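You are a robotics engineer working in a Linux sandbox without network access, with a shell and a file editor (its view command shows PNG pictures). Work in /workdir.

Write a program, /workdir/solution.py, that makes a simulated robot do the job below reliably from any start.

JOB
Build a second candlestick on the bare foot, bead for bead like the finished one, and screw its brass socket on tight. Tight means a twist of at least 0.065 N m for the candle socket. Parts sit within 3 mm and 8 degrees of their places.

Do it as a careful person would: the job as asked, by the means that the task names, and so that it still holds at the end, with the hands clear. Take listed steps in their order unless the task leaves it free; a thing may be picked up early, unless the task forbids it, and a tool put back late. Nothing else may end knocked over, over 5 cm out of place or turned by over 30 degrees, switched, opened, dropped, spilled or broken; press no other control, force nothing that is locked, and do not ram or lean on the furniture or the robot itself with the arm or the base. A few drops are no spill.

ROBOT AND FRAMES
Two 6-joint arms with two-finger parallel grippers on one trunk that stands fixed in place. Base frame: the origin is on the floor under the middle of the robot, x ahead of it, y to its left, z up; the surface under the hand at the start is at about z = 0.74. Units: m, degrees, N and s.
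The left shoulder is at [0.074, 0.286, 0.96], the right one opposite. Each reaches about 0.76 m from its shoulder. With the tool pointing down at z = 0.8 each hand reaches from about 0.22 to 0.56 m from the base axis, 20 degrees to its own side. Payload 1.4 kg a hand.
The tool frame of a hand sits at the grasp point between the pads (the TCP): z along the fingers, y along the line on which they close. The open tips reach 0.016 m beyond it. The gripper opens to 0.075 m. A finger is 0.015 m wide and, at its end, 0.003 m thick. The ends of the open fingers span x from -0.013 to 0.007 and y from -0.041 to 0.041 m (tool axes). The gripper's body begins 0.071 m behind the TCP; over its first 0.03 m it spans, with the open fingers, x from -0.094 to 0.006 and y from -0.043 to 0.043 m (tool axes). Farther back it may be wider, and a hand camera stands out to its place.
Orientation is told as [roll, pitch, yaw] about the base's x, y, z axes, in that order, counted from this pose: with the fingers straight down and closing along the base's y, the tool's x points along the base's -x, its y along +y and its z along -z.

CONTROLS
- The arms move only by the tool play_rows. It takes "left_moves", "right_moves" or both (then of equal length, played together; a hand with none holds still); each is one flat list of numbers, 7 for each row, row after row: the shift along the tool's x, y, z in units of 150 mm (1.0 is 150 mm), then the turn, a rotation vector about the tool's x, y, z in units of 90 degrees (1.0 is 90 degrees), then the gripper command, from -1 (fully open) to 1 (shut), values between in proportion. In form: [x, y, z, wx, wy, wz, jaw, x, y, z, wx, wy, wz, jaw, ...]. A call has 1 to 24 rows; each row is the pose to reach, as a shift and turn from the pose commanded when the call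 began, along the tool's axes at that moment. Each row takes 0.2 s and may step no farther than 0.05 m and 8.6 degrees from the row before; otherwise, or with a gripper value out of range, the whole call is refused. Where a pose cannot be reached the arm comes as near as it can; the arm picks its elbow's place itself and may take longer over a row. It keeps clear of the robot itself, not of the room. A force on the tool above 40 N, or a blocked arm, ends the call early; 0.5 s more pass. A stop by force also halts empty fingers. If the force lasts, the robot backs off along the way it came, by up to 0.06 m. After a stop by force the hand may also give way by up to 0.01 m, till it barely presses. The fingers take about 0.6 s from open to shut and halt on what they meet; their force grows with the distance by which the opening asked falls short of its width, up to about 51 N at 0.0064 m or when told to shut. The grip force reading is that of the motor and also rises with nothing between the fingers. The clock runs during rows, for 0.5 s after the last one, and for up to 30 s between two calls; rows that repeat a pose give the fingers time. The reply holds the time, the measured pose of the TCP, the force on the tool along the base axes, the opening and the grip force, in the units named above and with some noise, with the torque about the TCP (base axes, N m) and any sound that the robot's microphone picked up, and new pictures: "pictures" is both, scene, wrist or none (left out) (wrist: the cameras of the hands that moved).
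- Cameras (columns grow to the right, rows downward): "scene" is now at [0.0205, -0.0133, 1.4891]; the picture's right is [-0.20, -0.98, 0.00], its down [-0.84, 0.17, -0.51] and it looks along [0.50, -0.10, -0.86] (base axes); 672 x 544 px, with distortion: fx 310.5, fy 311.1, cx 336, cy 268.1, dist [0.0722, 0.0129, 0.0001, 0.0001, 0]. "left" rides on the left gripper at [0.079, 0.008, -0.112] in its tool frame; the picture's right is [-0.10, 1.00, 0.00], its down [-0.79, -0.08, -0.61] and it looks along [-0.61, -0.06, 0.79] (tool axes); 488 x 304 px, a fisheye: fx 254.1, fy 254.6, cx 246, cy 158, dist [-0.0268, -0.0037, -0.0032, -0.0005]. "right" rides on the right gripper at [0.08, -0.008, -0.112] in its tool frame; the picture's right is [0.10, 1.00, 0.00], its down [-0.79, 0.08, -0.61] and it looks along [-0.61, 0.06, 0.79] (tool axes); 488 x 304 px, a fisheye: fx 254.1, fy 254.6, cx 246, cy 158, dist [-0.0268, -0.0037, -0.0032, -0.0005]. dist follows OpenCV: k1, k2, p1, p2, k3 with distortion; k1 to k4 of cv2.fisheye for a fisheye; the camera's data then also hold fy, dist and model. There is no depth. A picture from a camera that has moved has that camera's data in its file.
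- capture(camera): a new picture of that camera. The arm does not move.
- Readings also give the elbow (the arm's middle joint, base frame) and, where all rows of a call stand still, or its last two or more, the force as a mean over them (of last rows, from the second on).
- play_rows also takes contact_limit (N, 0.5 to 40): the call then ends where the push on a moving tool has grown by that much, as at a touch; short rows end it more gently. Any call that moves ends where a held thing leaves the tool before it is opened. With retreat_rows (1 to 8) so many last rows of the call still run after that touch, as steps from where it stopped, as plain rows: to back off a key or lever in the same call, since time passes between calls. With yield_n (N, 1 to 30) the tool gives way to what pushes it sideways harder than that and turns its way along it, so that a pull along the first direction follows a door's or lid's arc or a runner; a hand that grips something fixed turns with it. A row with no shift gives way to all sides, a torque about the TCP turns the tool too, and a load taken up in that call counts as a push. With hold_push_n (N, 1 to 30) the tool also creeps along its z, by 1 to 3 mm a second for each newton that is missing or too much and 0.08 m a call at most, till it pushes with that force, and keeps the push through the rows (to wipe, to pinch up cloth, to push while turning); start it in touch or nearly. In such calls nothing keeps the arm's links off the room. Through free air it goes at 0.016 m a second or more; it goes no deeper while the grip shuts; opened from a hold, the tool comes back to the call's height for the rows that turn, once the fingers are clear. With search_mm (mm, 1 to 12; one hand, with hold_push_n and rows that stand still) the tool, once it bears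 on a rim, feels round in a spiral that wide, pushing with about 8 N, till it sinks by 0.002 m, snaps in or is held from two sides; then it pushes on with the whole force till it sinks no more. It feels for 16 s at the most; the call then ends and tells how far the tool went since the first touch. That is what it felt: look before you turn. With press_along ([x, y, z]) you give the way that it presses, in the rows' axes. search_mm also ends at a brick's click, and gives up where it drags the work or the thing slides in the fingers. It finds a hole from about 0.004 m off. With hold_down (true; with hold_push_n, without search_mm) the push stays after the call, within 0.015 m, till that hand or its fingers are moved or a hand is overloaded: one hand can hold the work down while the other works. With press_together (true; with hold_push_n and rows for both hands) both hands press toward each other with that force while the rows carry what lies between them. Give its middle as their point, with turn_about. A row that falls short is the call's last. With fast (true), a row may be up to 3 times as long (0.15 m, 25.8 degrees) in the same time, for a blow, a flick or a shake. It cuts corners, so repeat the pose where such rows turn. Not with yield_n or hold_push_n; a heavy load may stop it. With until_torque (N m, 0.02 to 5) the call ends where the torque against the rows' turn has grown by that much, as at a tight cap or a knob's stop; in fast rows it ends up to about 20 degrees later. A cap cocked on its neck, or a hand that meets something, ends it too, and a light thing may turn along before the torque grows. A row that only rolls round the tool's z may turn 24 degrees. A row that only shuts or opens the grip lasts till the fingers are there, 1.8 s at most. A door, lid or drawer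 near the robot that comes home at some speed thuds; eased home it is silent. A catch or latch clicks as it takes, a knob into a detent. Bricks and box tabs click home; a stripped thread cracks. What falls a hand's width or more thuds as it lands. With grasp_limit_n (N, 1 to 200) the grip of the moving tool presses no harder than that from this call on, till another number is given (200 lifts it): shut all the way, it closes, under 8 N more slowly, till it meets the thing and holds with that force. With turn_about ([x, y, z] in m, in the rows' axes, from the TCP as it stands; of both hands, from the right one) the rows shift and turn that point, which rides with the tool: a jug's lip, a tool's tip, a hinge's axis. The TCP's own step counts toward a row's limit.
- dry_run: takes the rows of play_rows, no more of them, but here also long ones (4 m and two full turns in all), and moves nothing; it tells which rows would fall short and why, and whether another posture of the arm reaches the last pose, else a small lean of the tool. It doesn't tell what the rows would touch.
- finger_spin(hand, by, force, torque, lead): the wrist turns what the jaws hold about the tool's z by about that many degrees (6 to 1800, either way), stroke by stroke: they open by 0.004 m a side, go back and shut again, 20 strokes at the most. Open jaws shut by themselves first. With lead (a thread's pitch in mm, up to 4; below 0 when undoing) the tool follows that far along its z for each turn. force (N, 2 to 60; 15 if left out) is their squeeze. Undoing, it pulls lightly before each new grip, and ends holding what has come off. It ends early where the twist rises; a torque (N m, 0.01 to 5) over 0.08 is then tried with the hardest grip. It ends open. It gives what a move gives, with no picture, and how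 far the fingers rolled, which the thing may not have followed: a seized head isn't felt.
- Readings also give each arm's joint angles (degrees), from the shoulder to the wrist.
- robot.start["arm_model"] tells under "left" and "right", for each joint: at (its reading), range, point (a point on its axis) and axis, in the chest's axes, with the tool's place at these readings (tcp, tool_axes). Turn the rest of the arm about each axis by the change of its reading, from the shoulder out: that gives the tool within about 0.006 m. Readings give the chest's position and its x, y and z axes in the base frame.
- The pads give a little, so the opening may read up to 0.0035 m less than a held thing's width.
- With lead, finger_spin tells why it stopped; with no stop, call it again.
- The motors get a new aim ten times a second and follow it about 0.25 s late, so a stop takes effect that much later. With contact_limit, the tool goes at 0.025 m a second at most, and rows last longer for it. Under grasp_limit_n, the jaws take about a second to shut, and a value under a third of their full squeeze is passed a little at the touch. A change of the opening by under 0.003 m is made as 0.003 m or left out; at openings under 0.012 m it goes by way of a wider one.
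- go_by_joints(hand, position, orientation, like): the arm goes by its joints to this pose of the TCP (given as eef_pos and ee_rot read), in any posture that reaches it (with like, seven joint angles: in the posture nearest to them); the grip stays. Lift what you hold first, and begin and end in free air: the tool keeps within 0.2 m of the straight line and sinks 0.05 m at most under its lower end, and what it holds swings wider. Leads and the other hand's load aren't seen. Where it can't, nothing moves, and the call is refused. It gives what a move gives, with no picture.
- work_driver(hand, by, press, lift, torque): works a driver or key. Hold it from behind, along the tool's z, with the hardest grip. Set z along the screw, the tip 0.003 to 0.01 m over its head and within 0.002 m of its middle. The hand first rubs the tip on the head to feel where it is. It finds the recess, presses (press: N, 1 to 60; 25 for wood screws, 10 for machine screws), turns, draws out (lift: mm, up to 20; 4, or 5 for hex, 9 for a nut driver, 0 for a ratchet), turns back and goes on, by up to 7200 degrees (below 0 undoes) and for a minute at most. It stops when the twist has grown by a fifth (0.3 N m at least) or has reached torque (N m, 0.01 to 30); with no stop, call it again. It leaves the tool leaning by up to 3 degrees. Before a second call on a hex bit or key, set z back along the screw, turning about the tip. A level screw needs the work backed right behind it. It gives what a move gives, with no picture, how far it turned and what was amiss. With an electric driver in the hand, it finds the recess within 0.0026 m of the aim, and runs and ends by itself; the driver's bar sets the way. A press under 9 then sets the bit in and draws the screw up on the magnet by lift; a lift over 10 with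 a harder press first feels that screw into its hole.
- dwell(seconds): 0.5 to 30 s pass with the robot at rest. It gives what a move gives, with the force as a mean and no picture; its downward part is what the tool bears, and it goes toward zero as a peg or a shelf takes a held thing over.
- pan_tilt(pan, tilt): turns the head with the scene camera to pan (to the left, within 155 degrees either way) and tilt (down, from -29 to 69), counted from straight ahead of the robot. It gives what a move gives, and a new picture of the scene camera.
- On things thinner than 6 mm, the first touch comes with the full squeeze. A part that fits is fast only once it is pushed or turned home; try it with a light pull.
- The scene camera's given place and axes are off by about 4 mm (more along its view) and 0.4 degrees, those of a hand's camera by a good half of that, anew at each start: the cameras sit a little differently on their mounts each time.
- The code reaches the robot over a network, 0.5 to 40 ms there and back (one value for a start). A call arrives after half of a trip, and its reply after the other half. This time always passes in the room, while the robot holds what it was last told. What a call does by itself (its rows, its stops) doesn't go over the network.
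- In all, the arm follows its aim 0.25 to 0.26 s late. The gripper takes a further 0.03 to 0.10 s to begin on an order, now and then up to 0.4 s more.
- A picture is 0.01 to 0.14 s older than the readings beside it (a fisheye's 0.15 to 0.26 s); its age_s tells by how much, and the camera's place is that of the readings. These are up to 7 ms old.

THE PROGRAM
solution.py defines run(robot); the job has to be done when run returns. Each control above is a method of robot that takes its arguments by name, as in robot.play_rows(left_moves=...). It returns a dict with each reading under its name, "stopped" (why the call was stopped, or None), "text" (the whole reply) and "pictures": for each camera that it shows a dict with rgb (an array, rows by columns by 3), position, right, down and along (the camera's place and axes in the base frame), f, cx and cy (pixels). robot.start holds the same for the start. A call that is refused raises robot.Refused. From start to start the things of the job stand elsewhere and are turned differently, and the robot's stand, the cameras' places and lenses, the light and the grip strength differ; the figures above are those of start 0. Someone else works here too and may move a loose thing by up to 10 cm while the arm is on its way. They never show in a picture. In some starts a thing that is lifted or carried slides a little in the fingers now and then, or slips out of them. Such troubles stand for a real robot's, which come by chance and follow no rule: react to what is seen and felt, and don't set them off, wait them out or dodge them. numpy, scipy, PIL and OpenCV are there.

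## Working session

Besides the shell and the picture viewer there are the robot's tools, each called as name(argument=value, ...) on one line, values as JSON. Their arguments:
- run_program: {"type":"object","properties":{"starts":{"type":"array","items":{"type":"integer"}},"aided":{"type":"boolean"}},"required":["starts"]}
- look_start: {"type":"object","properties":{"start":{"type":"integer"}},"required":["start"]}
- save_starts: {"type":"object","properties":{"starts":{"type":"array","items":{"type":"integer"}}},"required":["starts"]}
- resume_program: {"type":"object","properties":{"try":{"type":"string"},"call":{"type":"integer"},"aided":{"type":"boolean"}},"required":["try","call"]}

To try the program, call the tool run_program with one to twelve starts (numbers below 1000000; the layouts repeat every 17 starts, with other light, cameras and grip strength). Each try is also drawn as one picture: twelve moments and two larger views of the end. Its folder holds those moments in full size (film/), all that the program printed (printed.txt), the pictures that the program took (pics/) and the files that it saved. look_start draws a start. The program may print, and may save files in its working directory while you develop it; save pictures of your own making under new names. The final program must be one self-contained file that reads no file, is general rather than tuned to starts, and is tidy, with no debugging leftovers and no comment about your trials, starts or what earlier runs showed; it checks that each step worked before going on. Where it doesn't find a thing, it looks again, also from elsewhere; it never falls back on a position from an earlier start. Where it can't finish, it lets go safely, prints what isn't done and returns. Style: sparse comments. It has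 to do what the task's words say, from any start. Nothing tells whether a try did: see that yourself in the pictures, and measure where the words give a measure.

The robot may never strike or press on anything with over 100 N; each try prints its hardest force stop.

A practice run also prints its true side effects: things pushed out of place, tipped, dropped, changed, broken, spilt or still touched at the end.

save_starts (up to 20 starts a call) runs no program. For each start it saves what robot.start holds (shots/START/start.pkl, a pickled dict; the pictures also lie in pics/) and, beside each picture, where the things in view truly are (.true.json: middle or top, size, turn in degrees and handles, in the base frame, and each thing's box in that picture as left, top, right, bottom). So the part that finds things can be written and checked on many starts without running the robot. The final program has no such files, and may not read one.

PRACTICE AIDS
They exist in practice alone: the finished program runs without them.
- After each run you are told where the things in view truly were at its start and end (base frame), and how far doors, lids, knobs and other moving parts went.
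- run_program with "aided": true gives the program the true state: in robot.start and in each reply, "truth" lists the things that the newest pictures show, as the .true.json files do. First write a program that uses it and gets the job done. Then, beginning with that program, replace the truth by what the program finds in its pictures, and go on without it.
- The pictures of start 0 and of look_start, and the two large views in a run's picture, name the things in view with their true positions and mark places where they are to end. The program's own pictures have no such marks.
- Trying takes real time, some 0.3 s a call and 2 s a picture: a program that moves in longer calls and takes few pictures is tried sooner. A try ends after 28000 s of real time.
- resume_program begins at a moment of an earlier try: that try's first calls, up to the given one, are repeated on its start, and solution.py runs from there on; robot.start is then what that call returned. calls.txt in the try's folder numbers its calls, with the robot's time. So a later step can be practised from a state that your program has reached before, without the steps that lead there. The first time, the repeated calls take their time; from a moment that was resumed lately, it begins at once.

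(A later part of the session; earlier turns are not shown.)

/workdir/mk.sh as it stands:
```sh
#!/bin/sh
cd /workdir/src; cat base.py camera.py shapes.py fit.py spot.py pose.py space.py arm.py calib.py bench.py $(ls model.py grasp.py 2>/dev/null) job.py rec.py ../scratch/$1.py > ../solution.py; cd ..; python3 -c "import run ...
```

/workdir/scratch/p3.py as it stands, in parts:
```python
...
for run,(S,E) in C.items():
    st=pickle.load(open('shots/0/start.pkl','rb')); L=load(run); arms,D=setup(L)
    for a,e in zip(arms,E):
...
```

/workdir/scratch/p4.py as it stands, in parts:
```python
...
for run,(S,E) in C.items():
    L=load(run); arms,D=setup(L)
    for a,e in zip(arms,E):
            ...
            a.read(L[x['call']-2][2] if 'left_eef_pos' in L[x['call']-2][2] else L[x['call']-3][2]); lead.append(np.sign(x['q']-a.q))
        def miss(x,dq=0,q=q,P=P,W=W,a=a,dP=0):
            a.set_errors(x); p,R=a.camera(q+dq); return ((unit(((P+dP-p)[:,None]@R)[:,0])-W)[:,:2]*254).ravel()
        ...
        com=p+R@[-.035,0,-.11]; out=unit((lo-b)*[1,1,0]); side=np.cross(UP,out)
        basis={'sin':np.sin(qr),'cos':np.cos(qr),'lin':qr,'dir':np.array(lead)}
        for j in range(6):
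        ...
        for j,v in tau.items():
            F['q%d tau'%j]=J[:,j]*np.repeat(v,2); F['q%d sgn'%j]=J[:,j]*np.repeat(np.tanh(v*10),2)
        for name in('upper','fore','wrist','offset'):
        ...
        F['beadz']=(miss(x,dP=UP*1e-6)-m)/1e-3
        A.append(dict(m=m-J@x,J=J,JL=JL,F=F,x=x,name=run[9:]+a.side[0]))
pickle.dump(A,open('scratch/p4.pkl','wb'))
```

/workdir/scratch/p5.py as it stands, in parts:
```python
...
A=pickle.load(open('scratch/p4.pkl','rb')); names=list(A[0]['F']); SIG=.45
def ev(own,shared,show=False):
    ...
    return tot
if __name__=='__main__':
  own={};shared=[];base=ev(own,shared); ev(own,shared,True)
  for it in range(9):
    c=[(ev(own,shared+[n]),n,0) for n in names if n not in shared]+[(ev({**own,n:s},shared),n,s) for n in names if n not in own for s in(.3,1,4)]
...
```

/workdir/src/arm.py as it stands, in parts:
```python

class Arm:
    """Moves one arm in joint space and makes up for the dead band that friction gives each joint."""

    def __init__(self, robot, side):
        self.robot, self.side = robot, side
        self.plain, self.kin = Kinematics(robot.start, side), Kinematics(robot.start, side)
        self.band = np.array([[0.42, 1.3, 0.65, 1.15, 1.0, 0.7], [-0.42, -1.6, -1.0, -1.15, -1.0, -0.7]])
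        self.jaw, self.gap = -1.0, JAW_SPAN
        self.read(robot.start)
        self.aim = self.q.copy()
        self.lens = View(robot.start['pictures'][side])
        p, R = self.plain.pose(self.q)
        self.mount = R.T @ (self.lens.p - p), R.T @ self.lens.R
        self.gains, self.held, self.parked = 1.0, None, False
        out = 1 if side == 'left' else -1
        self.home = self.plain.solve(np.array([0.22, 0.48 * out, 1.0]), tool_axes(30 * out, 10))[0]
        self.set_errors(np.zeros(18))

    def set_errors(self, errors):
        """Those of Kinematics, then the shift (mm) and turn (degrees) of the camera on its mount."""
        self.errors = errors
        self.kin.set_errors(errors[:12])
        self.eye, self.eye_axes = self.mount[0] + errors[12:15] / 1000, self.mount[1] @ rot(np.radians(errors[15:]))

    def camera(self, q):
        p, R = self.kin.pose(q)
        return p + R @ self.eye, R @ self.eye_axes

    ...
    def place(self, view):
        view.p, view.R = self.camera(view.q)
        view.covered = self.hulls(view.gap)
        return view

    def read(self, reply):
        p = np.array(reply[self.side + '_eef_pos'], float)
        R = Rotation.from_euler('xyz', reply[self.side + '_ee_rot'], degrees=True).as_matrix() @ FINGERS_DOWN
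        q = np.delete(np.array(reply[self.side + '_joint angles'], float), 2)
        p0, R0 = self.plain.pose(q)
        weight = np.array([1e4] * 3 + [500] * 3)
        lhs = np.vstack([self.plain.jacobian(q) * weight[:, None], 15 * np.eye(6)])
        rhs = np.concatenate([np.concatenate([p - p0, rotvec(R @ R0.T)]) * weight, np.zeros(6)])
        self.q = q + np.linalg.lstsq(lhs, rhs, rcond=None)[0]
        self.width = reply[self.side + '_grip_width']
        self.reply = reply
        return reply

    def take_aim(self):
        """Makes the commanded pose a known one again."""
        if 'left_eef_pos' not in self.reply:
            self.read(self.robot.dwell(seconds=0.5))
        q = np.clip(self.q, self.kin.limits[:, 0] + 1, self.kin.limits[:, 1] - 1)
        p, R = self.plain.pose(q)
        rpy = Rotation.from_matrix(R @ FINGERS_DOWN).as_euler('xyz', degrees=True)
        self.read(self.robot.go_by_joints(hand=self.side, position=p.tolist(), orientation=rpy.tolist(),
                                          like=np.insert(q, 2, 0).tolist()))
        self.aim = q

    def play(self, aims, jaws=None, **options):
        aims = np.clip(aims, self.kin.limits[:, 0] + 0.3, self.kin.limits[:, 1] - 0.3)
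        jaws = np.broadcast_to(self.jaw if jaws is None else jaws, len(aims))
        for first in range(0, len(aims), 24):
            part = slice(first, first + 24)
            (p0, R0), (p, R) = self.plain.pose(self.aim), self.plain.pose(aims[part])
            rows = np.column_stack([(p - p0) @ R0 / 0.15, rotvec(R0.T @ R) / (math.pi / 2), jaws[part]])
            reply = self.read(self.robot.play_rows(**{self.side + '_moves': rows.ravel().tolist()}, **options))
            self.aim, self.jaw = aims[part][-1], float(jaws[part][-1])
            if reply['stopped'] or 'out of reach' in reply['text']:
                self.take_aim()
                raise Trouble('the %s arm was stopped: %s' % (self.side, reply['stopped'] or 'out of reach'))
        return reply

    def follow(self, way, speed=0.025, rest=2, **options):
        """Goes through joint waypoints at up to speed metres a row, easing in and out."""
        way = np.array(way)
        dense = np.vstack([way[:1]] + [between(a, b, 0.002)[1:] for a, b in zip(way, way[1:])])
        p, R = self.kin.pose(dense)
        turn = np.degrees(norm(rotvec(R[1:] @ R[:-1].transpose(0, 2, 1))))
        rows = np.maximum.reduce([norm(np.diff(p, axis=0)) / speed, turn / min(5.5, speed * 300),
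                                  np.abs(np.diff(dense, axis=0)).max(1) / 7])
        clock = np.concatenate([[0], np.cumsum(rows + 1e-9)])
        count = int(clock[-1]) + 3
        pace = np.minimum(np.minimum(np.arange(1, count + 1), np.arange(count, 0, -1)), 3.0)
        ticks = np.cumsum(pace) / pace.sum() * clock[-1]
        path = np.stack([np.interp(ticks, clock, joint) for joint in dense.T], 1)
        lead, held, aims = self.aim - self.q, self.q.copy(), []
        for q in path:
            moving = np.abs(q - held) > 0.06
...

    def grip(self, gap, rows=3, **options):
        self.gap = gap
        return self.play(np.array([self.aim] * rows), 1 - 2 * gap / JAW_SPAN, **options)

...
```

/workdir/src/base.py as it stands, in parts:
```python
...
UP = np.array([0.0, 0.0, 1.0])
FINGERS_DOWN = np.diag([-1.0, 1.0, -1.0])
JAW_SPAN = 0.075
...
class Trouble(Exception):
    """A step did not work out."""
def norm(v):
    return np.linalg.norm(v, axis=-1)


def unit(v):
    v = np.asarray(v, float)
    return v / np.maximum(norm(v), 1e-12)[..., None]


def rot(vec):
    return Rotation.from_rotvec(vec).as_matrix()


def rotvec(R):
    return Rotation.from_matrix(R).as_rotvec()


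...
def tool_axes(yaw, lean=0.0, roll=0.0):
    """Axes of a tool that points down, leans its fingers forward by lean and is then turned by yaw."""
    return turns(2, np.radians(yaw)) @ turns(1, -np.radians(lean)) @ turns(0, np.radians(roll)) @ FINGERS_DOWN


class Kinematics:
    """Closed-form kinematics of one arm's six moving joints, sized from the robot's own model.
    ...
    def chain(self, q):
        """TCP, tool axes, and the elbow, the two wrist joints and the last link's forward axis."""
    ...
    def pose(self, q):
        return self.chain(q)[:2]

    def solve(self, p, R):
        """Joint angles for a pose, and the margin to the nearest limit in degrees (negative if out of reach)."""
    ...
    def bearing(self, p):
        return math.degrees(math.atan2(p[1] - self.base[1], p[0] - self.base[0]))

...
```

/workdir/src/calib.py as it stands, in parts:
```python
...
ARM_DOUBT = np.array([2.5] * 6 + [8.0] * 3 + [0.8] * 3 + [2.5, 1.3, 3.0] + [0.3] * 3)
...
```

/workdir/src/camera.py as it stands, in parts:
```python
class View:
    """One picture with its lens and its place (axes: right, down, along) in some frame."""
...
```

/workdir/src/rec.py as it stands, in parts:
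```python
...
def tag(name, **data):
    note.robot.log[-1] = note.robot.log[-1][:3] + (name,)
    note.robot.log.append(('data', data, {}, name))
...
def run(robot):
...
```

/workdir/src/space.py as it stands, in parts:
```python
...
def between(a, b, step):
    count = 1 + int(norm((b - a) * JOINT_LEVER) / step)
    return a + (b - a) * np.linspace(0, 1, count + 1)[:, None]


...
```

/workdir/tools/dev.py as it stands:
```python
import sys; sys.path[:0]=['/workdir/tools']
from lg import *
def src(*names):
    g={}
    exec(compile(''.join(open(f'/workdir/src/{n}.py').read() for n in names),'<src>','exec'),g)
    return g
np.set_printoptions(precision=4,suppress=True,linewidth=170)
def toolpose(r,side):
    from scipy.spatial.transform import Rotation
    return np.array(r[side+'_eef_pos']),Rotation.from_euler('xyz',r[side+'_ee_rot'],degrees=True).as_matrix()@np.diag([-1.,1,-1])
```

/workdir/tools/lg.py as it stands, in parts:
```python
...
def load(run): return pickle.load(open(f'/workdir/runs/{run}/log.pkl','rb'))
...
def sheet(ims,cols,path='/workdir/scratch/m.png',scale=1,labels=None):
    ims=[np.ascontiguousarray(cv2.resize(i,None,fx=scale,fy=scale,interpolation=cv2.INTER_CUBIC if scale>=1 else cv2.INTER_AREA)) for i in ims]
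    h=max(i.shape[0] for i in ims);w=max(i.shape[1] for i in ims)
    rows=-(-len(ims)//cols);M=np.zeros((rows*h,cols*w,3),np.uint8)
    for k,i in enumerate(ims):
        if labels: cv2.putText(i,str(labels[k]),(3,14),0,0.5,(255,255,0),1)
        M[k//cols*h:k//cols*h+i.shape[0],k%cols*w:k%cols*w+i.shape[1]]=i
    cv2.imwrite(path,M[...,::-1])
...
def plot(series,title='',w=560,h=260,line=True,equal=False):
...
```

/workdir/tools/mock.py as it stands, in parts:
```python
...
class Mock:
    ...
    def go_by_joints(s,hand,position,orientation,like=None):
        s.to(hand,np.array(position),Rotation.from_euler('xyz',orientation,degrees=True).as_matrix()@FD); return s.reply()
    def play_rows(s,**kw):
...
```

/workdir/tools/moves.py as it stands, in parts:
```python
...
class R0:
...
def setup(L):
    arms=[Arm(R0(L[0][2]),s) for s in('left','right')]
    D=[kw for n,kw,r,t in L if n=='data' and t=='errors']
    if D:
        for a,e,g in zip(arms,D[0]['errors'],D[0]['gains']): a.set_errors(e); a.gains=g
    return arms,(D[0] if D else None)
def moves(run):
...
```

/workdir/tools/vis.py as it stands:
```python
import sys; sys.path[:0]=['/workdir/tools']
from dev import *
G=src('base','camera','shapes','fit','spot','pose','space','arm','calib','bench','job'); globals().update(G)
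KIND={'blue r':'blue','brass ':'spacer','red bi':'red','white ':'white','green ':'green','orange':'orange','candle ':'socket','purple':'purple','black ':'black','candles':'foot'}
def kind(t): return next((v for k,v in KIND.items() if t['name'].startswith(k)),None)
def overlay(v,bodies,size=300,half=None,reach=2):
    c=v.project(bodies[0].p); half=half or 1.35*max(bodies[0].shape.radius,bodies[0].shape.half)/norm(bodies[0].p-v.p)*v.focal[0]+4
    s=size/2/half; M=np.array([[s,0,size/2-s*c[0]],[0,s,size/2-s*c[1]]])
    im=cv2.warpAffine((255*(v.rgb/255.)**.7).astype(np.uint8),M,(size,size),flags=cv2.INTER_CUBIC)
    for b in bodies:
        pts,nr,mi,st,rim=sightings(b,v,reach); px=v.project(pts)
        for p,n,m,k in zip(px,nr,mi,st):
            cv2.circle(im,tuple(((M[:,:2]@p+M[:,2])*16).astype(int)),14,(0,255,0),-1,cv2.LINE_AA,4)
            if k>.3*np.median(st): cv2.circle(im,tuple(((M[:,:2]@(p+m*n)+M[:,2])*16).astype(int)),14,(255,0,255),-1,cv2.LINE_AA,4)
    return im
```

```bash
cd /workdir && sed -i "s/a.read(L\[x\['call'\]-2\]\[2\] if .* else L\[x\['call'\]-3\]\[2\]);/a.read(next(l[2] for l in L[x['call']-2::-1] if 'left_eef_pos' in l[2]));/" scratch/p4.py && python3 scratch/p4.py && OMP_NUM_THREADS=1 python3 scratch/p5.py
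```

```text
{}
rms 0.8097708963501437 [0.59 0.8  0.85 0.59 0.37 0.78 0.78 0.59 0.69 0.53 0.79 0.79 0.51 1.21 1.14 0.83 0.7  0.99 0.63 0.74]
mean [-0.03  1.05  0.27 -0.2  -0.4   0.69  1.44  0.74 -2.77 -0.18 -0.98  0.01 -0.9   0.07 -3.92 -0.02  0.05  0.03]
sd [ 0.43  0.71  0.71  2.28  1.65  1.87 10.62  3.76  3.02  0.43  0.45  0.04  1.77  1.37  2.78  0.32  0.16  0.21]
[(-2372, 'q0 dir', 0), (-2344, 'q0 dir', 0.3), (-2302, 'q0 dir', 1), (-2247, 'q0 dir', 4), (-786, 'q3 sgn', 0.3)]
[(-513, 'q1 dir', 0.3), (-470, 'q3 sgn', 0), (-468, 'q1 dir', 0), (-467, 'q1 dir', 1), (-457, 'q3 sgn', 0.3)]
[(-363, 'q3 sgn', 0), (-347, 'q3 sgn', 0.3), (-309, 'q3 sgn', 1), (-254, 'q3 sgn', 4), (-194, 'q3 tau', 1)]
[(-357, 'q4 dir', 0), (-323, 'q4 dir', 0.3), (-278, 'q4 dir', 1), (-223, 'q4 dir', 4), (-124, 'q1 tau', 0)]
[(-104, 'q1 tau', 0), (-99, 'q2 lin', 0), (-88, 'q2 cos', 0), (-75, 'q2 lin', 0.3), (-70, 'q1 tau', 0.3)]
[(-17, 'q4 tau', 1), (-14, 'q5 dir', 0), (-11, 'upper', 1), (-8, 'q0 cos', 0.3), (-8, 'q2 sin', 0.3)]
[(-11, 'q5 dir', 0), (-11, 'upper', 1), (-7, 'q0 cos', 0.3), (-5, 'upper', 0.3), (-2, 'q2 sin', 0.3)]
[(-9, 'upper', 1), (-6, 'q0 cos', 0.3), (-5, 'upper', 0.3), (-2, 'q2 tau', 0), (-2, 'q4 sin', 0.3)]
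[(-4, 'q2 tau', 0), (-3, 'q0 cos', 0.3), (-2, 'q1 sin', 0), (-2, 'q4 sin', 0.3), (0, 'hand1', 1)]
{'q0 dir': np.float64(-0.19), 'q3 sgn': np.float64(0.26), 'q4 dir': np.float64(-0.13), 'q1 tau': np.float64(0.4), 'q5 dir': np.float64(-0.07), 'q2 tau': np.float64(0.37)}
rms 0.30076141786176497 [0.23 0.23 0.18 0.24 0.17 0.28 0.43 0.26 0.36 0.21 0.27 0.27 0.21 0.38 0.48 0.35 0.26 0.28 0.27 0.23]
mean [-0.03 -0.08  0.2  -0.15 -0.28  0.67  1.33  0.24 -2.05  0.07 -0.76  0.01 -0.32  0.04 -0.53 -0.09  0.1   0.07 -0.06  0.13 -0.16]
sd [ 0.4   0.43  0.5   2.4   1.71  1.88 10.48  2.98  1.97  0.37  0.35  0.04  1.38  1.22  2.27  0.21  0.13  0.14  0.04  0.73  0.65]
{'q1 dir': 0.3, 'q4 tau': 1, 'upper': 1}
```

```bash
cd /workdir
cat >> tools/moves.py <<'E'
def replay(L,arms):
    """yields (index, {side: (aims of the call, q after it)})"""
    from scipy.spatial.transform import Rotation
    aim={a.side:a.q.copy() for a in arms}; out={}
    for i,(n,kw,r,t) in enumerate(L):
        if 'left_eef_pos' not in r: continue
        out[i]={}
        for a in arms:
            a.read(r); path=[aim[a.side]]
            if n=='go_by_joints' and kw['hand']==a.side: path=[np.delete(kw['like'],2)]
            if a.side+'_moves' in kw:
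                p0,R=a.plain.pose(aim[a.side]); path=[a.plain.solve(p0+R@w[:3]*.15,R@rot(w[3:6]*math.pi/2))[0] for w in np.array(kw[a.side+'_moves']).reshape(-1,7)]
            aim[a.side]=path[-1]; out[i][a.side]=(np.array(path),a.q.copy())
    return out
E
python3 - <<'E'
s=open('/workdir/tools/moves.py').read()
a=s.index("if __name__"); b=s.index('def replay')
open('/workdir/tools/moves.py','w').write(s[:a]+s[b:]+s[a:b])
s=open('/workdir/scratch/p4.py').read()
s=s.replace("L=load(run); arms,D=setup(L)","L=load(run); arms,D=setup(L); RP=replay(L,arms)")
a=s.index("        lead=[]"); b=s.index("        def miss")
s=s[:a]+'''        H={}; motor=None; play=np.zeros(6)
        for i,v in RP.items():
            path,qe=v[a.side]
            if motor is None: motor=qe.copy()
            for aim in path:
                new=np.clip(motor,aim-a.band[0]*1.1,aim-a.band[1]*1.1); play=np.clip(play+(new-motor)/.2,-1,1); motor=new
            play=np.clip(play+np.where(np.abs(qe-motor)>.5,qe-motor,0)/.2,-1,1); motor=qe.copy()
            H[i]=(play.copy(),path[-1]-qe)
        lead=[H[x['call']][0] for x in s]; push=np.array([H[x['call']][1] for x in s])
'''+s[b:]
s=s.replace("'dir':np.array(lead)}","'dir':np.array(lead),'push':push,'psg':np.tanh(3*(push-a.band.mean(0))/a.band[0])}")
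s=s.replace("F['q%d sgn'%j]=J[:,j]*np.repeat(np.tanh(v*10),2)","""F['q%d sgn'%j]=J[:,j]*np.repeat(np.tanh(v*10),2); F['q%d hard'%j]=J[:,j]*np.repeat(np.tanh(v*50),2)
            for w in(.1,.3,-.1,-.3): F['q%d mix%g'%(j,w)]=J[:,j]*np.repeat(np.tanh((v-w*np.array(lead)[:,j])*10),2)
            F['q%d dirtau'%j]=J[:,j]*np.repeat(np.abs(v)*np.array(lead)[:,j],2)
        if run[-2:]=='35' and a.side=='right': print(np.unique(np.c_[tau[1],tau[2],tau[3],tau[4],np.array(lead),push],axis=0))""")
open('/workdir/scratch/p4.py','w').write(s)
E
python3 scratch/p4.py | head -14 && sed -i 's/range(9)/range(11)/; s/SIG=.45/SIG=.3/' scratch/p5.py && OMP_NUM_THREADS=1 python3 scratch/p5.py | tail -17
```

```text
[[ 0.43  0.58  0.22 -0.06  1.   -1.    1.    1.   -1.    1.   -0.07 -0.98  0.62  1.25 -1.26  0.48]
 [ 0.66  0.62  0.3   0.02  1.   -1.    1.   -1.    1.    1.    0.41 -1.19  0.73 -1.18  1.39  0.92]
 [ 0.74  0.64  0.16  0.02  1.   -1.    1.   -1.    1.    1.    0.4  -1.44  0.78 -0.91  1.17  0.8 ]
 [ 0.8   0.51 -0.14 -0.1  -1.   -1.    1.    1.    1.   -1.   -0.27 -1.19  0.55  1.23  0.99 -0.62]
 [ 0.86  0.47  0.05  0.    1.    1.   -1.   -1.    1.    1.    0.51  1.27 -1.23 -1.25  1.33  0.9 ]
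 [ 0.94  0.59  0.02 -0.11 -1.   -1.    1.    1.   -1.   -1.   -0.45 -1.55  0.5   0.9  -1.29 -0.51]
 [ 0.95  0.49 -0.17 -0.13  1.    1.    1.   -1.   -1.    1.    0.37  1.2   0.79 -1.25 -1.14  0.65]
 [ 0.97  0.49  0.24  0.06  1.    1.    1.   -1.    1.    1.    0.62  1.24  1.05 -1.32  1.21  0.74]
 [ 1.11  0.62  0.18 -0.12  1.    1.   -1.   -1.   -1.   -1.    0.45  1.22 -0.95 -1.   -1.29 -0.78]
 [ 1.2   0.57 -0.1  -0.14 -1.    1.    1.    1.   -1.   -1.   -0.51  1.68 -1.74  1.66 -1.14 -0.97]
 [ 1.24  0.55  0.05 -0.05 -1.    1.   -1.    1.   -1.   -1.   -0.5   1.64 -1.39  1.24 -1.36 -0.94]
 [ 1.24  0.58 -0.09  0.04  1.    1.   -1.    1.    1.   -1.    0.36  1.72 -1.36  1.13  1.29 -0.83]
 [ 1.36  0.6   0.26 -0.03 -1.   -1.    1.   -1.   -1.   -1.   -0.58  2.03 -1.62 -1.02 -1.2  -0.85]
 [ 1.54  0.6  -0.03  0.03  1.   -1.    1.    1.    1.   -1.    0.5   2.19 -1.74  1.26  1.23 -0.81]]
sd [ 0.46  0.75  0.71  2.29  1.66  1.86 10.72  3.77  3.11  0.46  0.49  0.05  1.85  1.44  2.86  0.36  0.17  0.24]
[(-5241, 'q0 dir', 0.3), (-5199, 'q0 dir', 1), (-5194, 'q0 dir', 0), (-5186, 'q0 psg', 0.3), (-5145, 'q0 psg', 1)]
[(-1372, 'q1 psg', 0.3), (-1326, 'q1 psg', 1), (-1325, 'q1 push', 0.3), (-1278, 'q1 push', 1), (-1270, 'q1 psg', 4)]
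[(-762, 'q3 hard', 0.3), (-738, 'q3 sgn', 0.3), (-723, 'q3 hard', 1), (-709, 'q3 sgn', 0), (-704, 'q3 hard', 0)]
[(-621, 'q4 mix0.1', 0), (-612, 'q4 mix0.1', 0.3), (-603, 'q4 mix-0.1', 0), (-591, 'q4 mix0.3', 0), (-580, 'q4 dir', 0)]
[(-235, 'q1 tau', 0), (-200, 'q1 tau', 0.3), (-198, 'q1 tau', 1), (-174, 'q2 lin', 0.3), (-173, 'q2 lin', 0)]
[(-90, 'q3 mix0.3', 0), (-87, 'q3 mix0.1', 0), (-83, 'q3 psg', 0), (-79, 'q3 push', 0), (-78, 'q3 dirtau', 0.3)]
[(-80, 'q5 mix0.3', 0), (-80, 'q5 mix-0.3', 0), (-79, 'q5 dir', 0), (-77, 'q5 mix0.1', 0), (-76, 'q5 mix-0.1', 0)]
[(-51, 'q4 sin', 1), (-46, 'q4 tau', 1), (-38, 'q4 lin', 0.3), (-36, 'q4 tau', 0), (-36, 'q4 cos', 0.3)]
[(-36, 'q2 psg', 0), (-30, 'q2 dir', 0), (-28, 'q2 dirtau', 0), (-23, 'q2 push', 0), (-23, 'q0 psg', 0.3)]
[(-27, 'q3 cos', 0.3), (-23, 'q0 psg', 0.3), (-16, 'q4 tau', 1), (-14, 'q4 tau', 0), (-13, 'q3 cos', 0)]
[(-23, 'q0 psg', 0.3), (-21, 'q4 tau', 1), (-18, 'q4 cos', 0.3), (-18, 'q4 lin', 0.3), (-13, 'q4 tau', 0)]
{'q4 mix0.1': np.float64(0.2), 'q1 tau': np.float64(0.54), 'q3 mix0.3': np.float64(0.06), 'q5 mix0.3': np.float64(0.09), 'q2 psg': np.float64(-0.02)}
rms 0.19752121316852483 [0.16 0.22 0.13 0.18 0.11 0.19 0.22 0.17 0.21 0.19 0.2  0.23 0.13 0.25 0.3  0.19 0.13 0.18 0.09 0.16]
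mean [-0.05 -0.35  0.29  0.06  0.06  0.63  1.14  0.48 -4.04  0.03 -0.77  0.01 -0.66 -0.02 -1.42 -0.03  0.08  0.06 -0.13 -0.08  0.13 -0.37  0.13 -0.07]
sd [ 0.41  0.34  0.47  2.36  1.89  1.86 10.33  2.73  2.19  0.35  0.3   0.04  1.47  1.28  2.26  0.21  0.12  0.16  0.09  0.03  0.07  0.71  0.19  0.09]
{'q0 dir': 0.3, 'q1 psg': 0.3, 'q3 hard': 0.3, 'q4 sin': 1, 'q3 cos': 0.3, 'q0 psg': 0.3}
```

```bash
cd /workdir && sed -i "s/A.append(dict(m=m-J@x,/A.append(dict(q=q,push=push,dir=np.array(lead),geo=(p,R,el,up,lo,fw,out,b),tau=tau,m=m-J@x,/" scratch/p4.py && python3 scratch/p4.py >/dev/null && cat > scratch/p6.py <<'E'
import sys; sys.path.insert(0,'/workdir/scratch')
from p5 import *
from scipy.optimize import minimize
def build(v,use='push'):
    cx,cz,w3,w4,s0,s3,s4,s5=v
    for a in A:
        p,R,el,up,lo,fw,out,b=a['geo']; com=p+R@[cx/100,0,cz/100]; J=a['J']; P=a[use]*([1]*6 if use=='push' else [.45,1.4,.9,1.2,1.2,.75]); F=a['F']
        g3=((com-up)*out).sum(1)*100; g4=(np.cross(com-lo,-UP*100)*fw).sum(1)
        T={0:P[:,0],3:P[:,3]-g3*w3,4:P[:,4]-g4*w4,5:P[:,5]}
        a['T']=T; a['g']=(g3,g4)
        for j,s in zip((0,3,4,5),(s0,s3,s4,s5)):
            F['b%d'%j]=-J[:,j]*np.repeat(np.tanh(T[j]/abs(s)),2); F['c%d'%j]=-J[:,j]*np.repeat(T[j],2)
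        for j in(1,2): F['c%d'%j]=-J[:,j]*np.repeat(P[:,j],2)
own={'b0':.06,'b3':.06,'b4':.06,'b5':.05,'c1':.02}; shared=['b0','b3','b4','b5','c0','c1','c2','c3','c4','c5','q1 tau','q2 tau']
if __name__=='__main__':
  for use in('push','dir'):
    def f(v): build(v,use); return ev(own,shared)
    r=minimize(f,[-3.5,-11,1,1,.2,.5,.5,.3],method='Nelder-Mead',options=dict(maxfev=350,initial_simplex=np.array([-3.5,-11,1,1,.2,.5,.5,.3])+np.vstack([np.zeros(8),np.diag([1.5,3,-.6,-.6,.15,.4,.4,.3])])))
    print(use,r.fun,r.x); build(r.x,use); Z=ev(own,shared,True)
    c=[(ev(own,shared+[n]),n,0) for n in names if n not in shared]+[(ev({**own,n:s},shared),n,s) for n in names+['c0','c2','c3','c4'] if n not in own for s in(.03,.3,1.5)]
    c.sort(); print([(round(v-r.fun),n,s) for v,n,s in c[:8]])
    pickle.dump((r.x,Z),open('scratch/p6%s.pkl'%use,'wb'))
E
OMP_NUM_THREADS=1 python3 scratch/p6.py | sed 's/np.float64//g'
```

```text
push 475.31192946504166 [-5.43 -2.71  0.78  0.12  0.11  2.09  1.91 -2.53]
{'b0': (0.19), 'b3': (0.19), 'b4': (1.33), 'b5': (0.84), 'c0': (0.01), 'c1': (0.05), 'c2': (0.02), 'c3': (0.01), 'c4': (-0.47), 'c5': (-0.22), 'q1 tau': (0.43), 'q2 tau': (0.09)}
rms 0.20692707729931273 [0.15 0.18 0.12 0.22 0.09 0.18 0.24 0.15 0.23 0.17 0.24 0.22 0.14 0.28 0.3  0.16 0.15 0.21 0.13 0.19]
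mean [-0.05 -0.11  0.24 -0.08 -0.29  0.65  0.77  0.35 -3.35  0.07 -0.81  0.02 -0.59 -0.06 -1.29 -0.05  0.11  0.09  0.    0.    0.    0.    0.  ]
sd [ 0.4   0.3   0.48  2.4   1.72  1.85 10.4   2.94  1.84  0.36  0.31  0.04  1.39  1.22  2.39  0.2   0.13  0.14  0.02  0.03  0.04  0.01  0.02]
[(-45, 'q4 cos', 0), (-44, 'q4 lin', 0), (-31, 'q4 cos', 0.3), (-30, 'q4 lin', 0.3), (-16, 'q3 push', 0.03), (-14, 'q4 sin', 0.3), (-14, 'q3 psg', 0.03), (-12, 'q0 cos', 0.3)]
dir 859.1138425805639 [ -4.66 -14.41   3.21   0.74   0.     2.41   3.25   0.64]
{'b0': (0.08), 'b3': (0.2), 'b4': (4.12), 'b5': (-0.25), 'c0': (0.25), 'c1': (0.05), 'c2': (0.0), 'c3': (0.0), 'c4': (-1.08), 'c5': (0.41), 'q1 tau': (0.45), 'q2 tau': (0.09)}
rms 0.2578427991134615 [0.19 0.2  0.11 0.18 0.18 0.19 0.26 0.14 0.27 0.17 0.23 0.21 0.29 0.38 0.52 0.27 0.2  0.21 0.13 0.2 ]
mean [-0.05 -0.16  0.29 -0.09 -0.3   0.64  0.99  0.42 -3.49  0.08 -0.79  0.01 -0.68 -0.03 -1.47 -0.03  0.11  0.09  0.    0.    0.   -0.    0.  ]
sd [ 0.4   0.32  0.49  2.41  1.71  1.83 10.21  3.    1.74  0.34  0.32  0.04  1.35  1.26  2.41  0.19  0.13  0.15  0.02  0.03  0.04  0.04  0.02]
[(-337, 'q1 push', 0.03), (-312, 'q1 psg', 0.03), (-310, 'q1 push', 0), (-296, 'q1 psg', 0.3), (-293, 'q1 psg', 0), (-282, 'q1 push', 0.3), (-233, 'q1 psg', 1.5), (-218, 'q1 push', 1.5)]
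```

```bash
cd /workdir && cat > scratch/p6.py <<'E'
import sys; sys.path.insert(0,'/workdir/scratch')
from p5 import *
from scipy.optimize import minimize
K=Kinematics(pickle.load(open('shots/0/start.pkl','rb')),'left')
for a in A:
    K.set_errors(a['x'][:12]); st=np.vstack([np.zeros(6),.01*np.eye(6)])
    p,R,(el,up,lo,fw)=K.chain(a['q'][:,None]+st)
    E=np.stack([el[...,2],up[...,2],lo[...,2],R[...,2,0],R[...,2,2]],-1)
    a['dE']=(E[:,1:]-E[:,:1])/math.radians(.01)*9.81
KP=np.radians([80,80,80,10,10,10])
def build(v):
    me,mu,ml,mx,mz,s0,s3,s4,s5=v
    for a in A:
        T=a['push']+a['dE']@[me,mu,ml,mx/100,mz/100]/KP; a['T']=T; J=a['J']; F=a['F']
        for j,s in enumerate((s0,1,1,s3,s4,s5)):
            F['b%d'%j]=-J[:,j]*np.repeat(np.tanh(T[:,j]/abs(s)),2); F['c%d'%j]=-J[:,j]*np.repeat(T[:,j],2)
own={'b0':.05,'b3':.05,'b4':.05,'b5':.05,'c1':.02}; shared=['b0','b3','b4','b5','c1','c2','c3','c4']
if __name__=='__main__':
    def f(v): build(v); return ev(own,shared)
    x0=np.array([1.5,1.2,.8,-1,6,.15,.5,.5,.3])
    r=minimize(f,x0,method='Nelder-Mead',options=dict(maxfev=700,initial_simplex=x0+np.vstack([np.zeros(9),np.diag([-1,-1,-.5,1,-4,.1,.4,.4,.3])])))
    print(r.fun,r.x); build(r.x); Z=ev(own,shared,True)
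    c=[(ev(own,shared+[n]),n,0) for n in list(A[0]['F']) if n not in shared]+[(ev({**own,n:s},shared),n,s) for n in A[0]['F'] if n not in own for s in(.02,.3,1.5)]
    c.sort(); print([(round(v-r.fun),n,s) for v,n,s in c[:8]])
    pickle.dump((r.x,Z),open('scratch/p6.pkl','wb'))
    G=np.vstack([a['T']-a['push'] for a in A]); P=np.vstack([a['push'] for a in A])
    sheet([plot([(G[:,j],P[:,j])],'push vs gravity %d'%j,line=False,w=420) for j in range(1,6)],3)
E
OMP_NUM_THREADS=1 python3 scratch/p6.py | sed 's/np.float64//g'
```

```text
369.4051138218822 [ 1.25 -1.13  2.93 -0.46  6.75  0.11  2.06  0.85 34.35]
{'b0': (0.2), 'b3': (0.19), 'b4': (0.18), 'b5': (3.42), 'c1': (0.05), 'c2': (0.02), 'c3': (0.02), 'c4': (0.03)}
rms 0.19682063885050188 [0.15 0.14 0.17 0.2  0.09 0.21 0.21 0.14 0.23 0.17 0.25 0.19 0.12 0.26 0.26 0.13 0.16 0.2  0.12 0.2 ]
mean [-0.05  0.41  0.12 -0.1  -0.3   0.63  0.38  0.5  -1.29  0.02 -0.99  0.01 -0.37 -0.03  0.38 -0.12  0.09  0.07  0.    0.    0.    0.    0.  ]
sd [ 0.39  0.43  0.51  2.39  1.71  1.86 10.72  3.13  1.89  0.3   0.3   0.04  1.36  1.18  2.42  0.21  0.13  0.14  0.01  0.03  0.03  0.    0.02]
[(-14, 'q0 dir', 0), (-13, 'q0 cos', 0.3), (-7, 'q2 cos', 0), (-7, 'q0 dir', 0.02), (-6, 'q2 lin', 0), (-5, 'q3 dir', 0.02), (-5, 'q1 dir', 0.02), (-5, 'q1 dirtau', 0.02)]
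```

View /workdir/scratch/m.png

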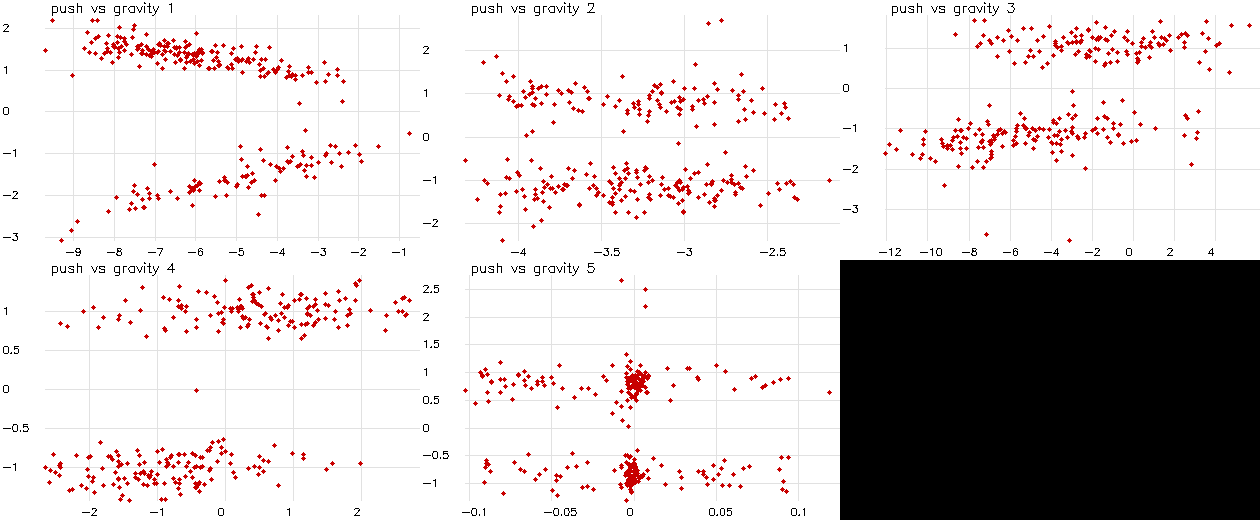

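```bash
cd /workdir && cat > scratch/e10.py <<'E'

def experiment(robot):
    a = Arm(robot, 'right'); a.take_aim(); out = []
    for p, lean in (([0.38, -0.1, 1.0], 5), ([0.45, -0.3, 1.0], 25)):
        q = a.kin.solve(np.array(p), tool_axes(a.kin.bearing(p), lean))[0]
        a.follow([a.q, q]); centre = a.q + a.band.mean(0); half = (a.band[0] - a.band[1]) / 2 * [1.6, 1.25, 1.3, 1.3, 1.3, 1.3]
        for t in np.concatenate([np.linspace(0, 1.3, 5), np.linspace(1.2, -1.3, 16), np.linspace(-1.2, 1.3, 16), np.linspace(1.2, 0, 7)]):
            a.play((centre + t * half)[None].repeat(2, 0)); out.append((a.aim.copy(), a.q.copy()))
    tag('loop', out=out)
E
./mk.sh e10
```

```text
(no output)
```

run_program(starts=[28])

```text
start 28: the program ran to its end; ended at 89 s after 91 calls; force stops 0; side effects: none; picture: runs/017_start28/film.png
truly, at the start (base frame, m): candlestick foot middle [0.433, -0.126, 0.834], turned -17.0 degrees; blue round bead middle [0.403, 0.135, 0.764], turned -28.0 degrees; brass spacer bead middle [0.3, 0.255, 0.755], turned 11.0 degrees; red bicone bead middle [0.416, 0.039, 0.762], turned 53.0 degrees; white disc bead middle [0.296, 0.197, 0.756], turned -93.0 degrees; green barrel bead middle [0.295, -0.067, 0.764], turned 109.0 degrees; brass spacer bead middle [0.302, -0.022, 0.755], turned 90.0 degrees; orange round bead middle [0.27, 0.057, 0.761], turned 35.0 degrees; candle socket middle [0.269, 0.141, 0.769], turned -4.0 degrees; purple round bead middle [0.274, -0.175, 0.764], turned -93.0 degrees; finished candlestick middle [0.409, 0.22, 0.848], turned -93.0 degrees; black barrel bead middle [0.352, 0.133, 0.764], turned -93.0 degrees; blue project board middle [0.346, 0.034, 0.745], turned -93.0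 degrees
truly, at the end (base frame, m): candlestick foot middle [0.433, -0.126, 0.834], turned -17.0 degrees; blue round bead middle [0.403, 0.135, 0.764], turned -28.0 degrees; brass spacer bead middle [0.3, 0.255, 0.755], turned 11.0 degrees; red bicone bead middle [0.416, 0.039, 0.762], turned 53.0 degrees; white disc bead middle [0.296, 0.197, 0.756], turned -93.0 degrees; green barrel bead middle [0.295, -0.067, 0.764], turned 109.0 degrees; brass spacer bead middle [0.302, -0.022, 0.755], turned 90.0 degrees; orange round bead middle [0.27, 0.057, 0.761], turned 35.0 degrees; candle socket middle [0.269, 0.141, 0.769], turned -4.0 degrees; finished candlestick middle [0.409, 0.22, 0.848], turned -93.0 degrees; black barrel bead middle [0.352, 0.133, 0.764], turned -93.0 degrees; blue project board middle [0.346, 0.034, 0.745], turned -93.0 degrees; purple round bead middle [0.274, -0.175, 0.764], turned -93.0 degrees
```

```bash
cd /workdir && python3 - <<'E'
import sys; sys.path.insert(0,'tools')
from dev import *
import glob
L=load(sorted(glob.glob('runs/*_start28'))[-1][5:]); O=np.array(L[-1][1]['out']); n=len(O)//2
sheet([plot([(o[:,0,j]-o[:,0,j].mean(),o[:,1,j]-o[:,0,j].mean()) for o in (O[:n],O[n:])],'reading vs aim %d'%j,w=440,h=300) for j in range(6)],3)
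E
```

```text
(no output)
```

View /workdir/scratch/m.png

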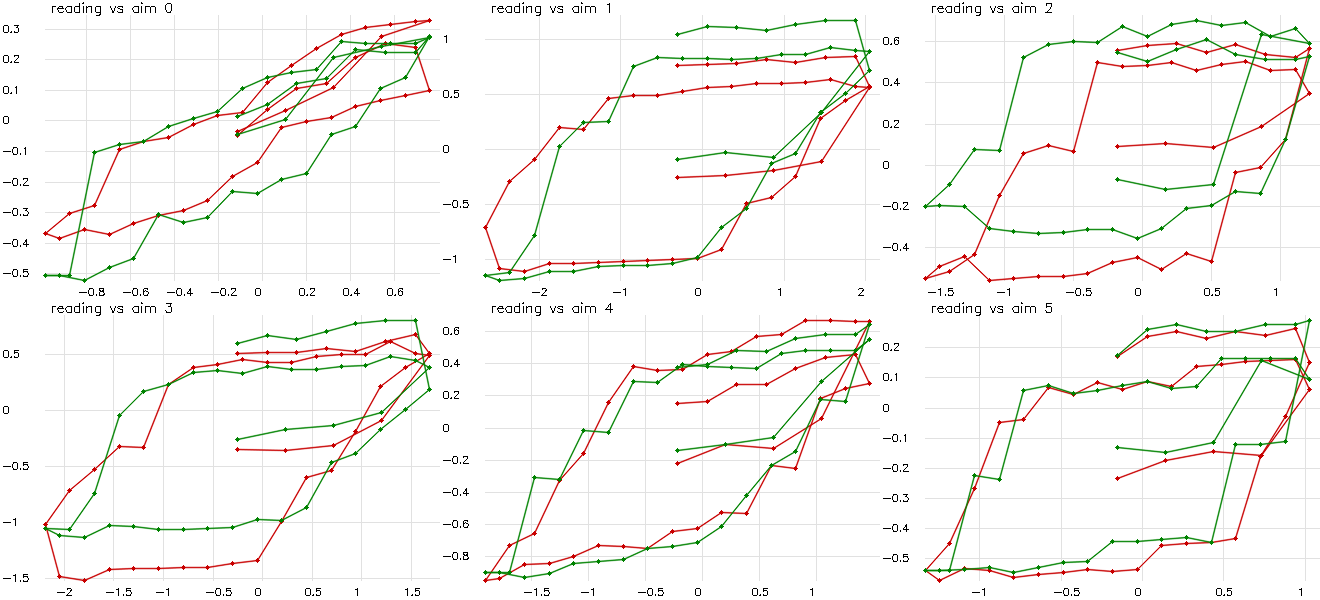

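```bash
cd /workdir
python3 - <<'E'
s=open('/workdir/src/base.py').read()
s+='''
    def weight(self, q):
        """The torque that holds each joint against gravity, as the degrees of aim that its motor needs for it."""
        _, R, (elbow, upper, lower, _) = self.chain(q[..., None, :] + np.vstack([np.zeros(6), 0.01 * np.eye(6)]))
        moment = 1.25 * elbow[..., 2] - 1.13 * upper[..., 2] + 2.93 * lower[..., 2] + R[..., 2, :] @ [-0.0046, 0, 0.0675]
        return 9.81 * (moment[..., 1:] - moment[..., :1]) / math.radians(0.01) / np.radians([80, 80, 80, 10, 10, 10])
'''
open('/workdir/src/base.py','w').write(s)
s=open('/workdir/src/arm.py').read()
s=s.replace('''

class Arm:
    """Moves one arm in joint space and makes up for the dead band that friction gives each joint."""
''','''

def flex(torque):
    """How far play and twist put each link from its motor's reading."""
    play = [0.18, 0.18, 0.18, 0.19, 0.18, 0.1] * np.tanh(torque / [0.11, 0.11, 0.11, 2.0, 0.85, 0.85])
    return -play - torque * [0.05, 0.05, 0.02, 0.02, 0.03, 0.0]


class Arm:
    """Moves one arm in joint space and makes up for the friction and the play of each joint.

    q holds the angles of the links, aim those that the motors were last told.
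    """
''')
s=s.replace('''        self.band = np.array([[0.42, 1.3, 0.65, 1.15, 1.0, 0.7], [-0.42, -1.6, -1.0, -1.15, -1.0, -0.7]])
        self.jaw, self.gap = -1.0, JAW_SPAN
        self.read(robot.start)
        self.aim = self.q.copy()
''','''        self.friction = np.array([[0.42, 0.45, 0.8, 1.1, 1.0, 0.8], [-0.42, -0.55, -1.1, -0.95, -1.0, -0.8]])
        self.jaw, self.gap, self.aim = -1.0, JAW_SPAN, None
        self.read(robot.start)
''')
s=s.replace("p, R = self.plain.pose(self.q)\n        self.mount","p, R = self.plain.pose(self.motor)\n        self.mount")
s=s.replace('''        self.q = q + np.linalg.lstsq(lhs, rhs, rcond=None)[0]
''','''        self.motor = q + np.linalg.lstsq(lhs, rhs, rcond=None)[0]
        self.q = self.motor + flex(self.plain.weight(q) + (0 if self.aim is None else self.aim - self.motor))
''')
a=s.index('    def take_aim'); b=s.index('    def grip')
s=s[:a]+'''    def take_aim(self):
        """Makes the commanded pose a known one again."""
        self.aim = np.clip(self.motor, self.kin.limits[:, 0] + 1, self.kin.limits[:, 1] - 1)
        p, R = self.plain.pose(self.aim)
        rpy = Rotation.from_matrix(R @ FINGERS_DOWN).as_euler('xyz', degrees=True)
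        self.read(self.robot.go_by_joints(hand=self.side, position=p.tolist(), orientation=rpy.tolist(),
                                          like=np.insert(self.aim, 2, 0).tolist()))

    def leads(self, q):
        """How far the aim must be ahead of each link to move it forward, and to move it back."""
        weight = self.plain.weight(q)[..., None, :]
        push = self.friction + np.abs(weight) * [[0, 0.16, 0, 0, 0, 0], [0, -0.22, 0, -0.05, 0, 0]]
        return push - flex(weight + push)

    def play(self, aims, jaws=None, **options):
        aims = np.clip(aims, self.kin.limits[:, 0] + 0.3, self.kin.limits[:, 1] - 0.3)
        jaws = np.broadcast_to(self.jaw if jaws is None else jaws, len(aims))
        for first in range(0, len(aims), 24):
            part = slice(first, first + 24)
            (p0, R0), (p, R) = self.plain.pose(self.aim), self.plain.pose(aims[part])
            rows = np.column_stack([(p - p0) @ R0 / 0.15, rotvec(R0.T @ R) / (math.pi / 2), jaws[part]])
            reply = self.robot.play_rows(**{self.side + '_moves': rows.ravel().tolist()}, **options)
            short = reply['stopped'] or 'out of reach' in reply['text']
            self.aim, self.jaw = None if short else aims[part][-1], float(jaws[part][-1])
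            self.read(reply)
            if short:
                self.take_aim()
                raise Trouble('the %s arm was stopped: %s' % (self.side, reply['stopped'] or 'out of reach'))
        return reply

    def follow(self, way, speed=0.025, rest=2, free=True, **options):
        """Goes through joint waypoints at up to speed metres a row; in free air it learns the friction."""
        way = np.array(way)
        dense = np.vstack([way[:1]] + [between(a, b, 0.002)[1:] for a, b in zip(way, way[1:])])
        p, R = self.kin.pose(dense)
        turn = np.degrees(norm(rotvec(R[1:] @ R[:-1].transpose(0, 2, 1))))
        rows = np.maximum.reduce([norm(np.diff(p, axis=0)) / speed, turn / min(5.5, speed * 300),
                                  np.abs(np.diff(dense, axis=0)).max(1) / 7])
        clock = np.concatenate([[0], np.cumsum(rows + 1e-9)])
        count = int(clock[-1]) + 3
        pace = np.minimum(np.minimum(np.arange(1, count + 1), np.arange(count, 0, -1)), 3.0)
        ticks = np.cumsum(pace) / pace.sum() * clock[-1]
        path = np.stack([np.interp(ticks, clock, joint) for joint in dense.T], 1)
        lead, held, aims = self.aim - self.q, self.q.copy(), []
        for q, leads in zip(path, self.leads(path)):
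            moving = np.abs(q - held) > 0.06
            wanted = np.where(moving, np.where(q > held, *leads), lead)
            while np.abs(wanted - lead).sum() > 2.5:
                lead = lead + (wanted - lead) * 2.5 / np.abs(wanted - lead).sum()
                aims.append(held + lead)
            lead, held = wanted, np.where(moving, q, held)
            aims.append(held + lead)
        reply = self.play(np.array(aims + aims[-1:] * rest), **options)
        last = path[-1] - path[max(-4, -len(path))]
        for joint in np.nonzero((np.abs(last) > 0.4) & (np.abs(last) < 6) & free & (rest > 0))[0]:
            self.friction[int(last[joint] < 0), joint] += 0.3 * np.clip(held - self.q, -0.5, 0.5)[joint]
        return reply

    def settle(self, goal, slack=0.15, tries=4):
        """Works each joint to within slack degrees of the goal and leaves it at rest in its dead band."""
        extra, leads = np.zeros(6), self.leads(goal)
        for _ in range(tries):
            miss, before = goal - self.q, self.q
            off = np.abs(miss) > slack
            if not off.any():
                break
            aim = np.where(off, goal + np.where(miss > 0, *leads) + np.sign(miss) * extra, self.q + leads.mean(0))
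            self.play(np.array([(self.aim + aim) / 2, aim, aim]))
            extra = np.where(off & (np.abs(self.q - before) < 0.07), extra + 0.15, 0)

'''+s[b:]
open('/workdir/src/arm.py','w').write(s)
s=open('/workdir/tools/moves.py').read()
a=s.index('def replay'); b=s.index("if __name__")
s=s[:a]+'''def replay(L,arms):
    """steps the arms through a log; yields (index, name, kw, reply, tag)"""
    for a in arms: a.aim=None; a.read(L[0][2]); a.aim=a.motor.copy()
    for i,(n,kw,r,t) in enumerate(L):
        if 'left_eef_pos' in r:
            for a in arms:
                if n=='go_by_joints' and kw['hand']==a.side: a.aim=np.delete(kw['like'],2)
                if a.side+'_moves' in kw:
                    p0,R=a.plain.pose(a.aim); w=np.array(kw[a.side+'_moves'][-7:]); a.aim=a.plain.solve(p0+R@w[:3]*.15,R@rot(w[3:6]*math.pi/2))[0]
                a.read(r)
        yield i,n,kw,r,t
def views_of(L,arms):
    out=[]
    for i,n,kw,r,t in replay(L,arms):
        for a in arms:
            if n=='play_rows' and a.side in (r.get('pictures') or {}):
                w=View(r['pictures'][a.side],a.gains); w.arm,w.q,w.gap=a,a.q,a.width; w.truth=r.get('truth'); w.call,w.tag=i,t; out.append(a.place(w))
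    return out
'''+s[b:]
open('/workdir/tools/moves.py','w').write(s)
E
cat > scratch/p3.py <<'E'
import sys,time,pickle; sys.path.insert(0,'/workdir/tools')
from moves import *
np.set_printoptions(precision=2,linewidth=200)
C=pickle.load(open('scratch/p2.pkl','rb')); allr=[];rms=[]
for run,(S,E) in C.items():
    L=load(run); arms,D=setup(L); Q={w.call:w.q for w in views_of(L,arms)}
    for a,e in zip(arms,E):
        s=[x for x in S if x['side']==a.side]; q=np.array([Q[x['call']] for x in s]); P=np.array([x['true'] for x in s]); W=unit(np.array([x['way'] for x in s]))
        ids=np.unique(P,axis=0,return_inverse=True)[1].ravel(); n=ids.max()+1
        def res(x):
            a.set_errors(x[:18]*ARM_DOUBT); p,R=a.camera(q); return np.concatenate([((unit(((P+x[18:].reshape(-1,3)[ids]*.0003-p)[:,None]@R)[:,0])-W)[:,:2]*254/.3).ravel(),x])
        r=least_squares(res,np.r_[e/ARM_DOUBT,np.zeros(3*n)],loss='soft_l1'); rms.append((r.fun[:2*len(s)]*.3).std())
        allr.append(r.x[:18]*ARM_DOUBT)
Z=np.array(allr); print(np.array(rms)); print(Z.mean(0)); print(Z.std(0))
X=np.c_[np.ones(len(Z)),Z[:,:5]]
for j in range(6,12):
    c=np.linalg.lstsq(X,Z[:,j],rcond=None)[0]; print(j,c,(Z[:,j]-X@c).std()*1.2)
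# tcp error left at a middle pose
K=Kinematics(L[0][2],'left'); 
for pt in([.35,.3,.8],[.45,.3,.8],[.35,.3,.95]):
  for side,sl in(('left',0),('right',1)):
    K=Kinematics(L[0][2],side); q=K.solve(np.array(pt)*[1,.5-sl,1],tool_axes(0,0))[0]; p0=K.pose(q)[0]; D=[]
    for z in Z[sl::2]: K.set_errors(z[:12]); D.append(K.pose(q+flex(K.weight(q)))[0]-p0)
    print(pt,side,np.mean(D,0)*1000,np.std(D,0)*1000)
pickle.dump(Z,open('scratch/Z.pkl','wb'))
E
python3 scratch/p3.py
```

```text
[0.19 0.15 0.15 0.29 0.09 0.21 0.37 0.16 0.26 0.23 0.32 0.23 0.13 0.3  0.34 0.2  0.19 0.28 0.19 0.2 ]
[-0.07  0.28 -0.13 -0.08 -0.3   0.64 -0.12  0.39 -1.79  0.06 -1.06  0.01 -0.41  0.04  0.25 -0.11  0.09  0.07]
[ 0.39  0.29  0.43  2.42  1.69  1.88 10.79  3.15  2.05  0.32  0.35  0.04  1.4   1.23  2.21  0.2   0.1   0.12]
6 [ 0.32  8.25  1.94  5.59  4.26 -2.02] 0.9142001690570145
7 [-0.32 10.05  2.55 -0.02  0.13 -2.2 ] 3.5768269845054514
8 [-1.84  3.49  0.52  2.03 -0.66 -1.11] 1.337457276211501
9 [ 0.2  -1.39 -0.55 -0.1  -0.    0.3 ] 0.3196022508961515
10 [-0.93  1.27 -0.61 -0.23  0.02 -0.32] 0.27091793995944047
11 [ 0.02  0.05 -0.04 -0.   -0.   -0.01] 0.041572292845933057
[0.35, 0.3, 0.8] left [-0.35 -0.36 -0.24] [1.19 4.28 0.75]
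[0.35, 0.3, 0.8] right [ 0.5  -2.44 -0.94] [1.48 3.58 0.4 ]
[0.45, 0.3, 0.8] left [-0.46 -0.1  -0.19] [1.09 3.39 0.84]
[0.45, 0.3, 0.8] right [ 0.24 -1.82 -1.07] [1.04 3.   0.61]
[0.35, 0.3, 0.95] left [-1.52 -1.54 -0.16] [1.69 3.73 0.72]
[0.35, 0.3, 0.95] right [ 0.06 -1.46 -1.05] [1.4  3.88 0.47]
```

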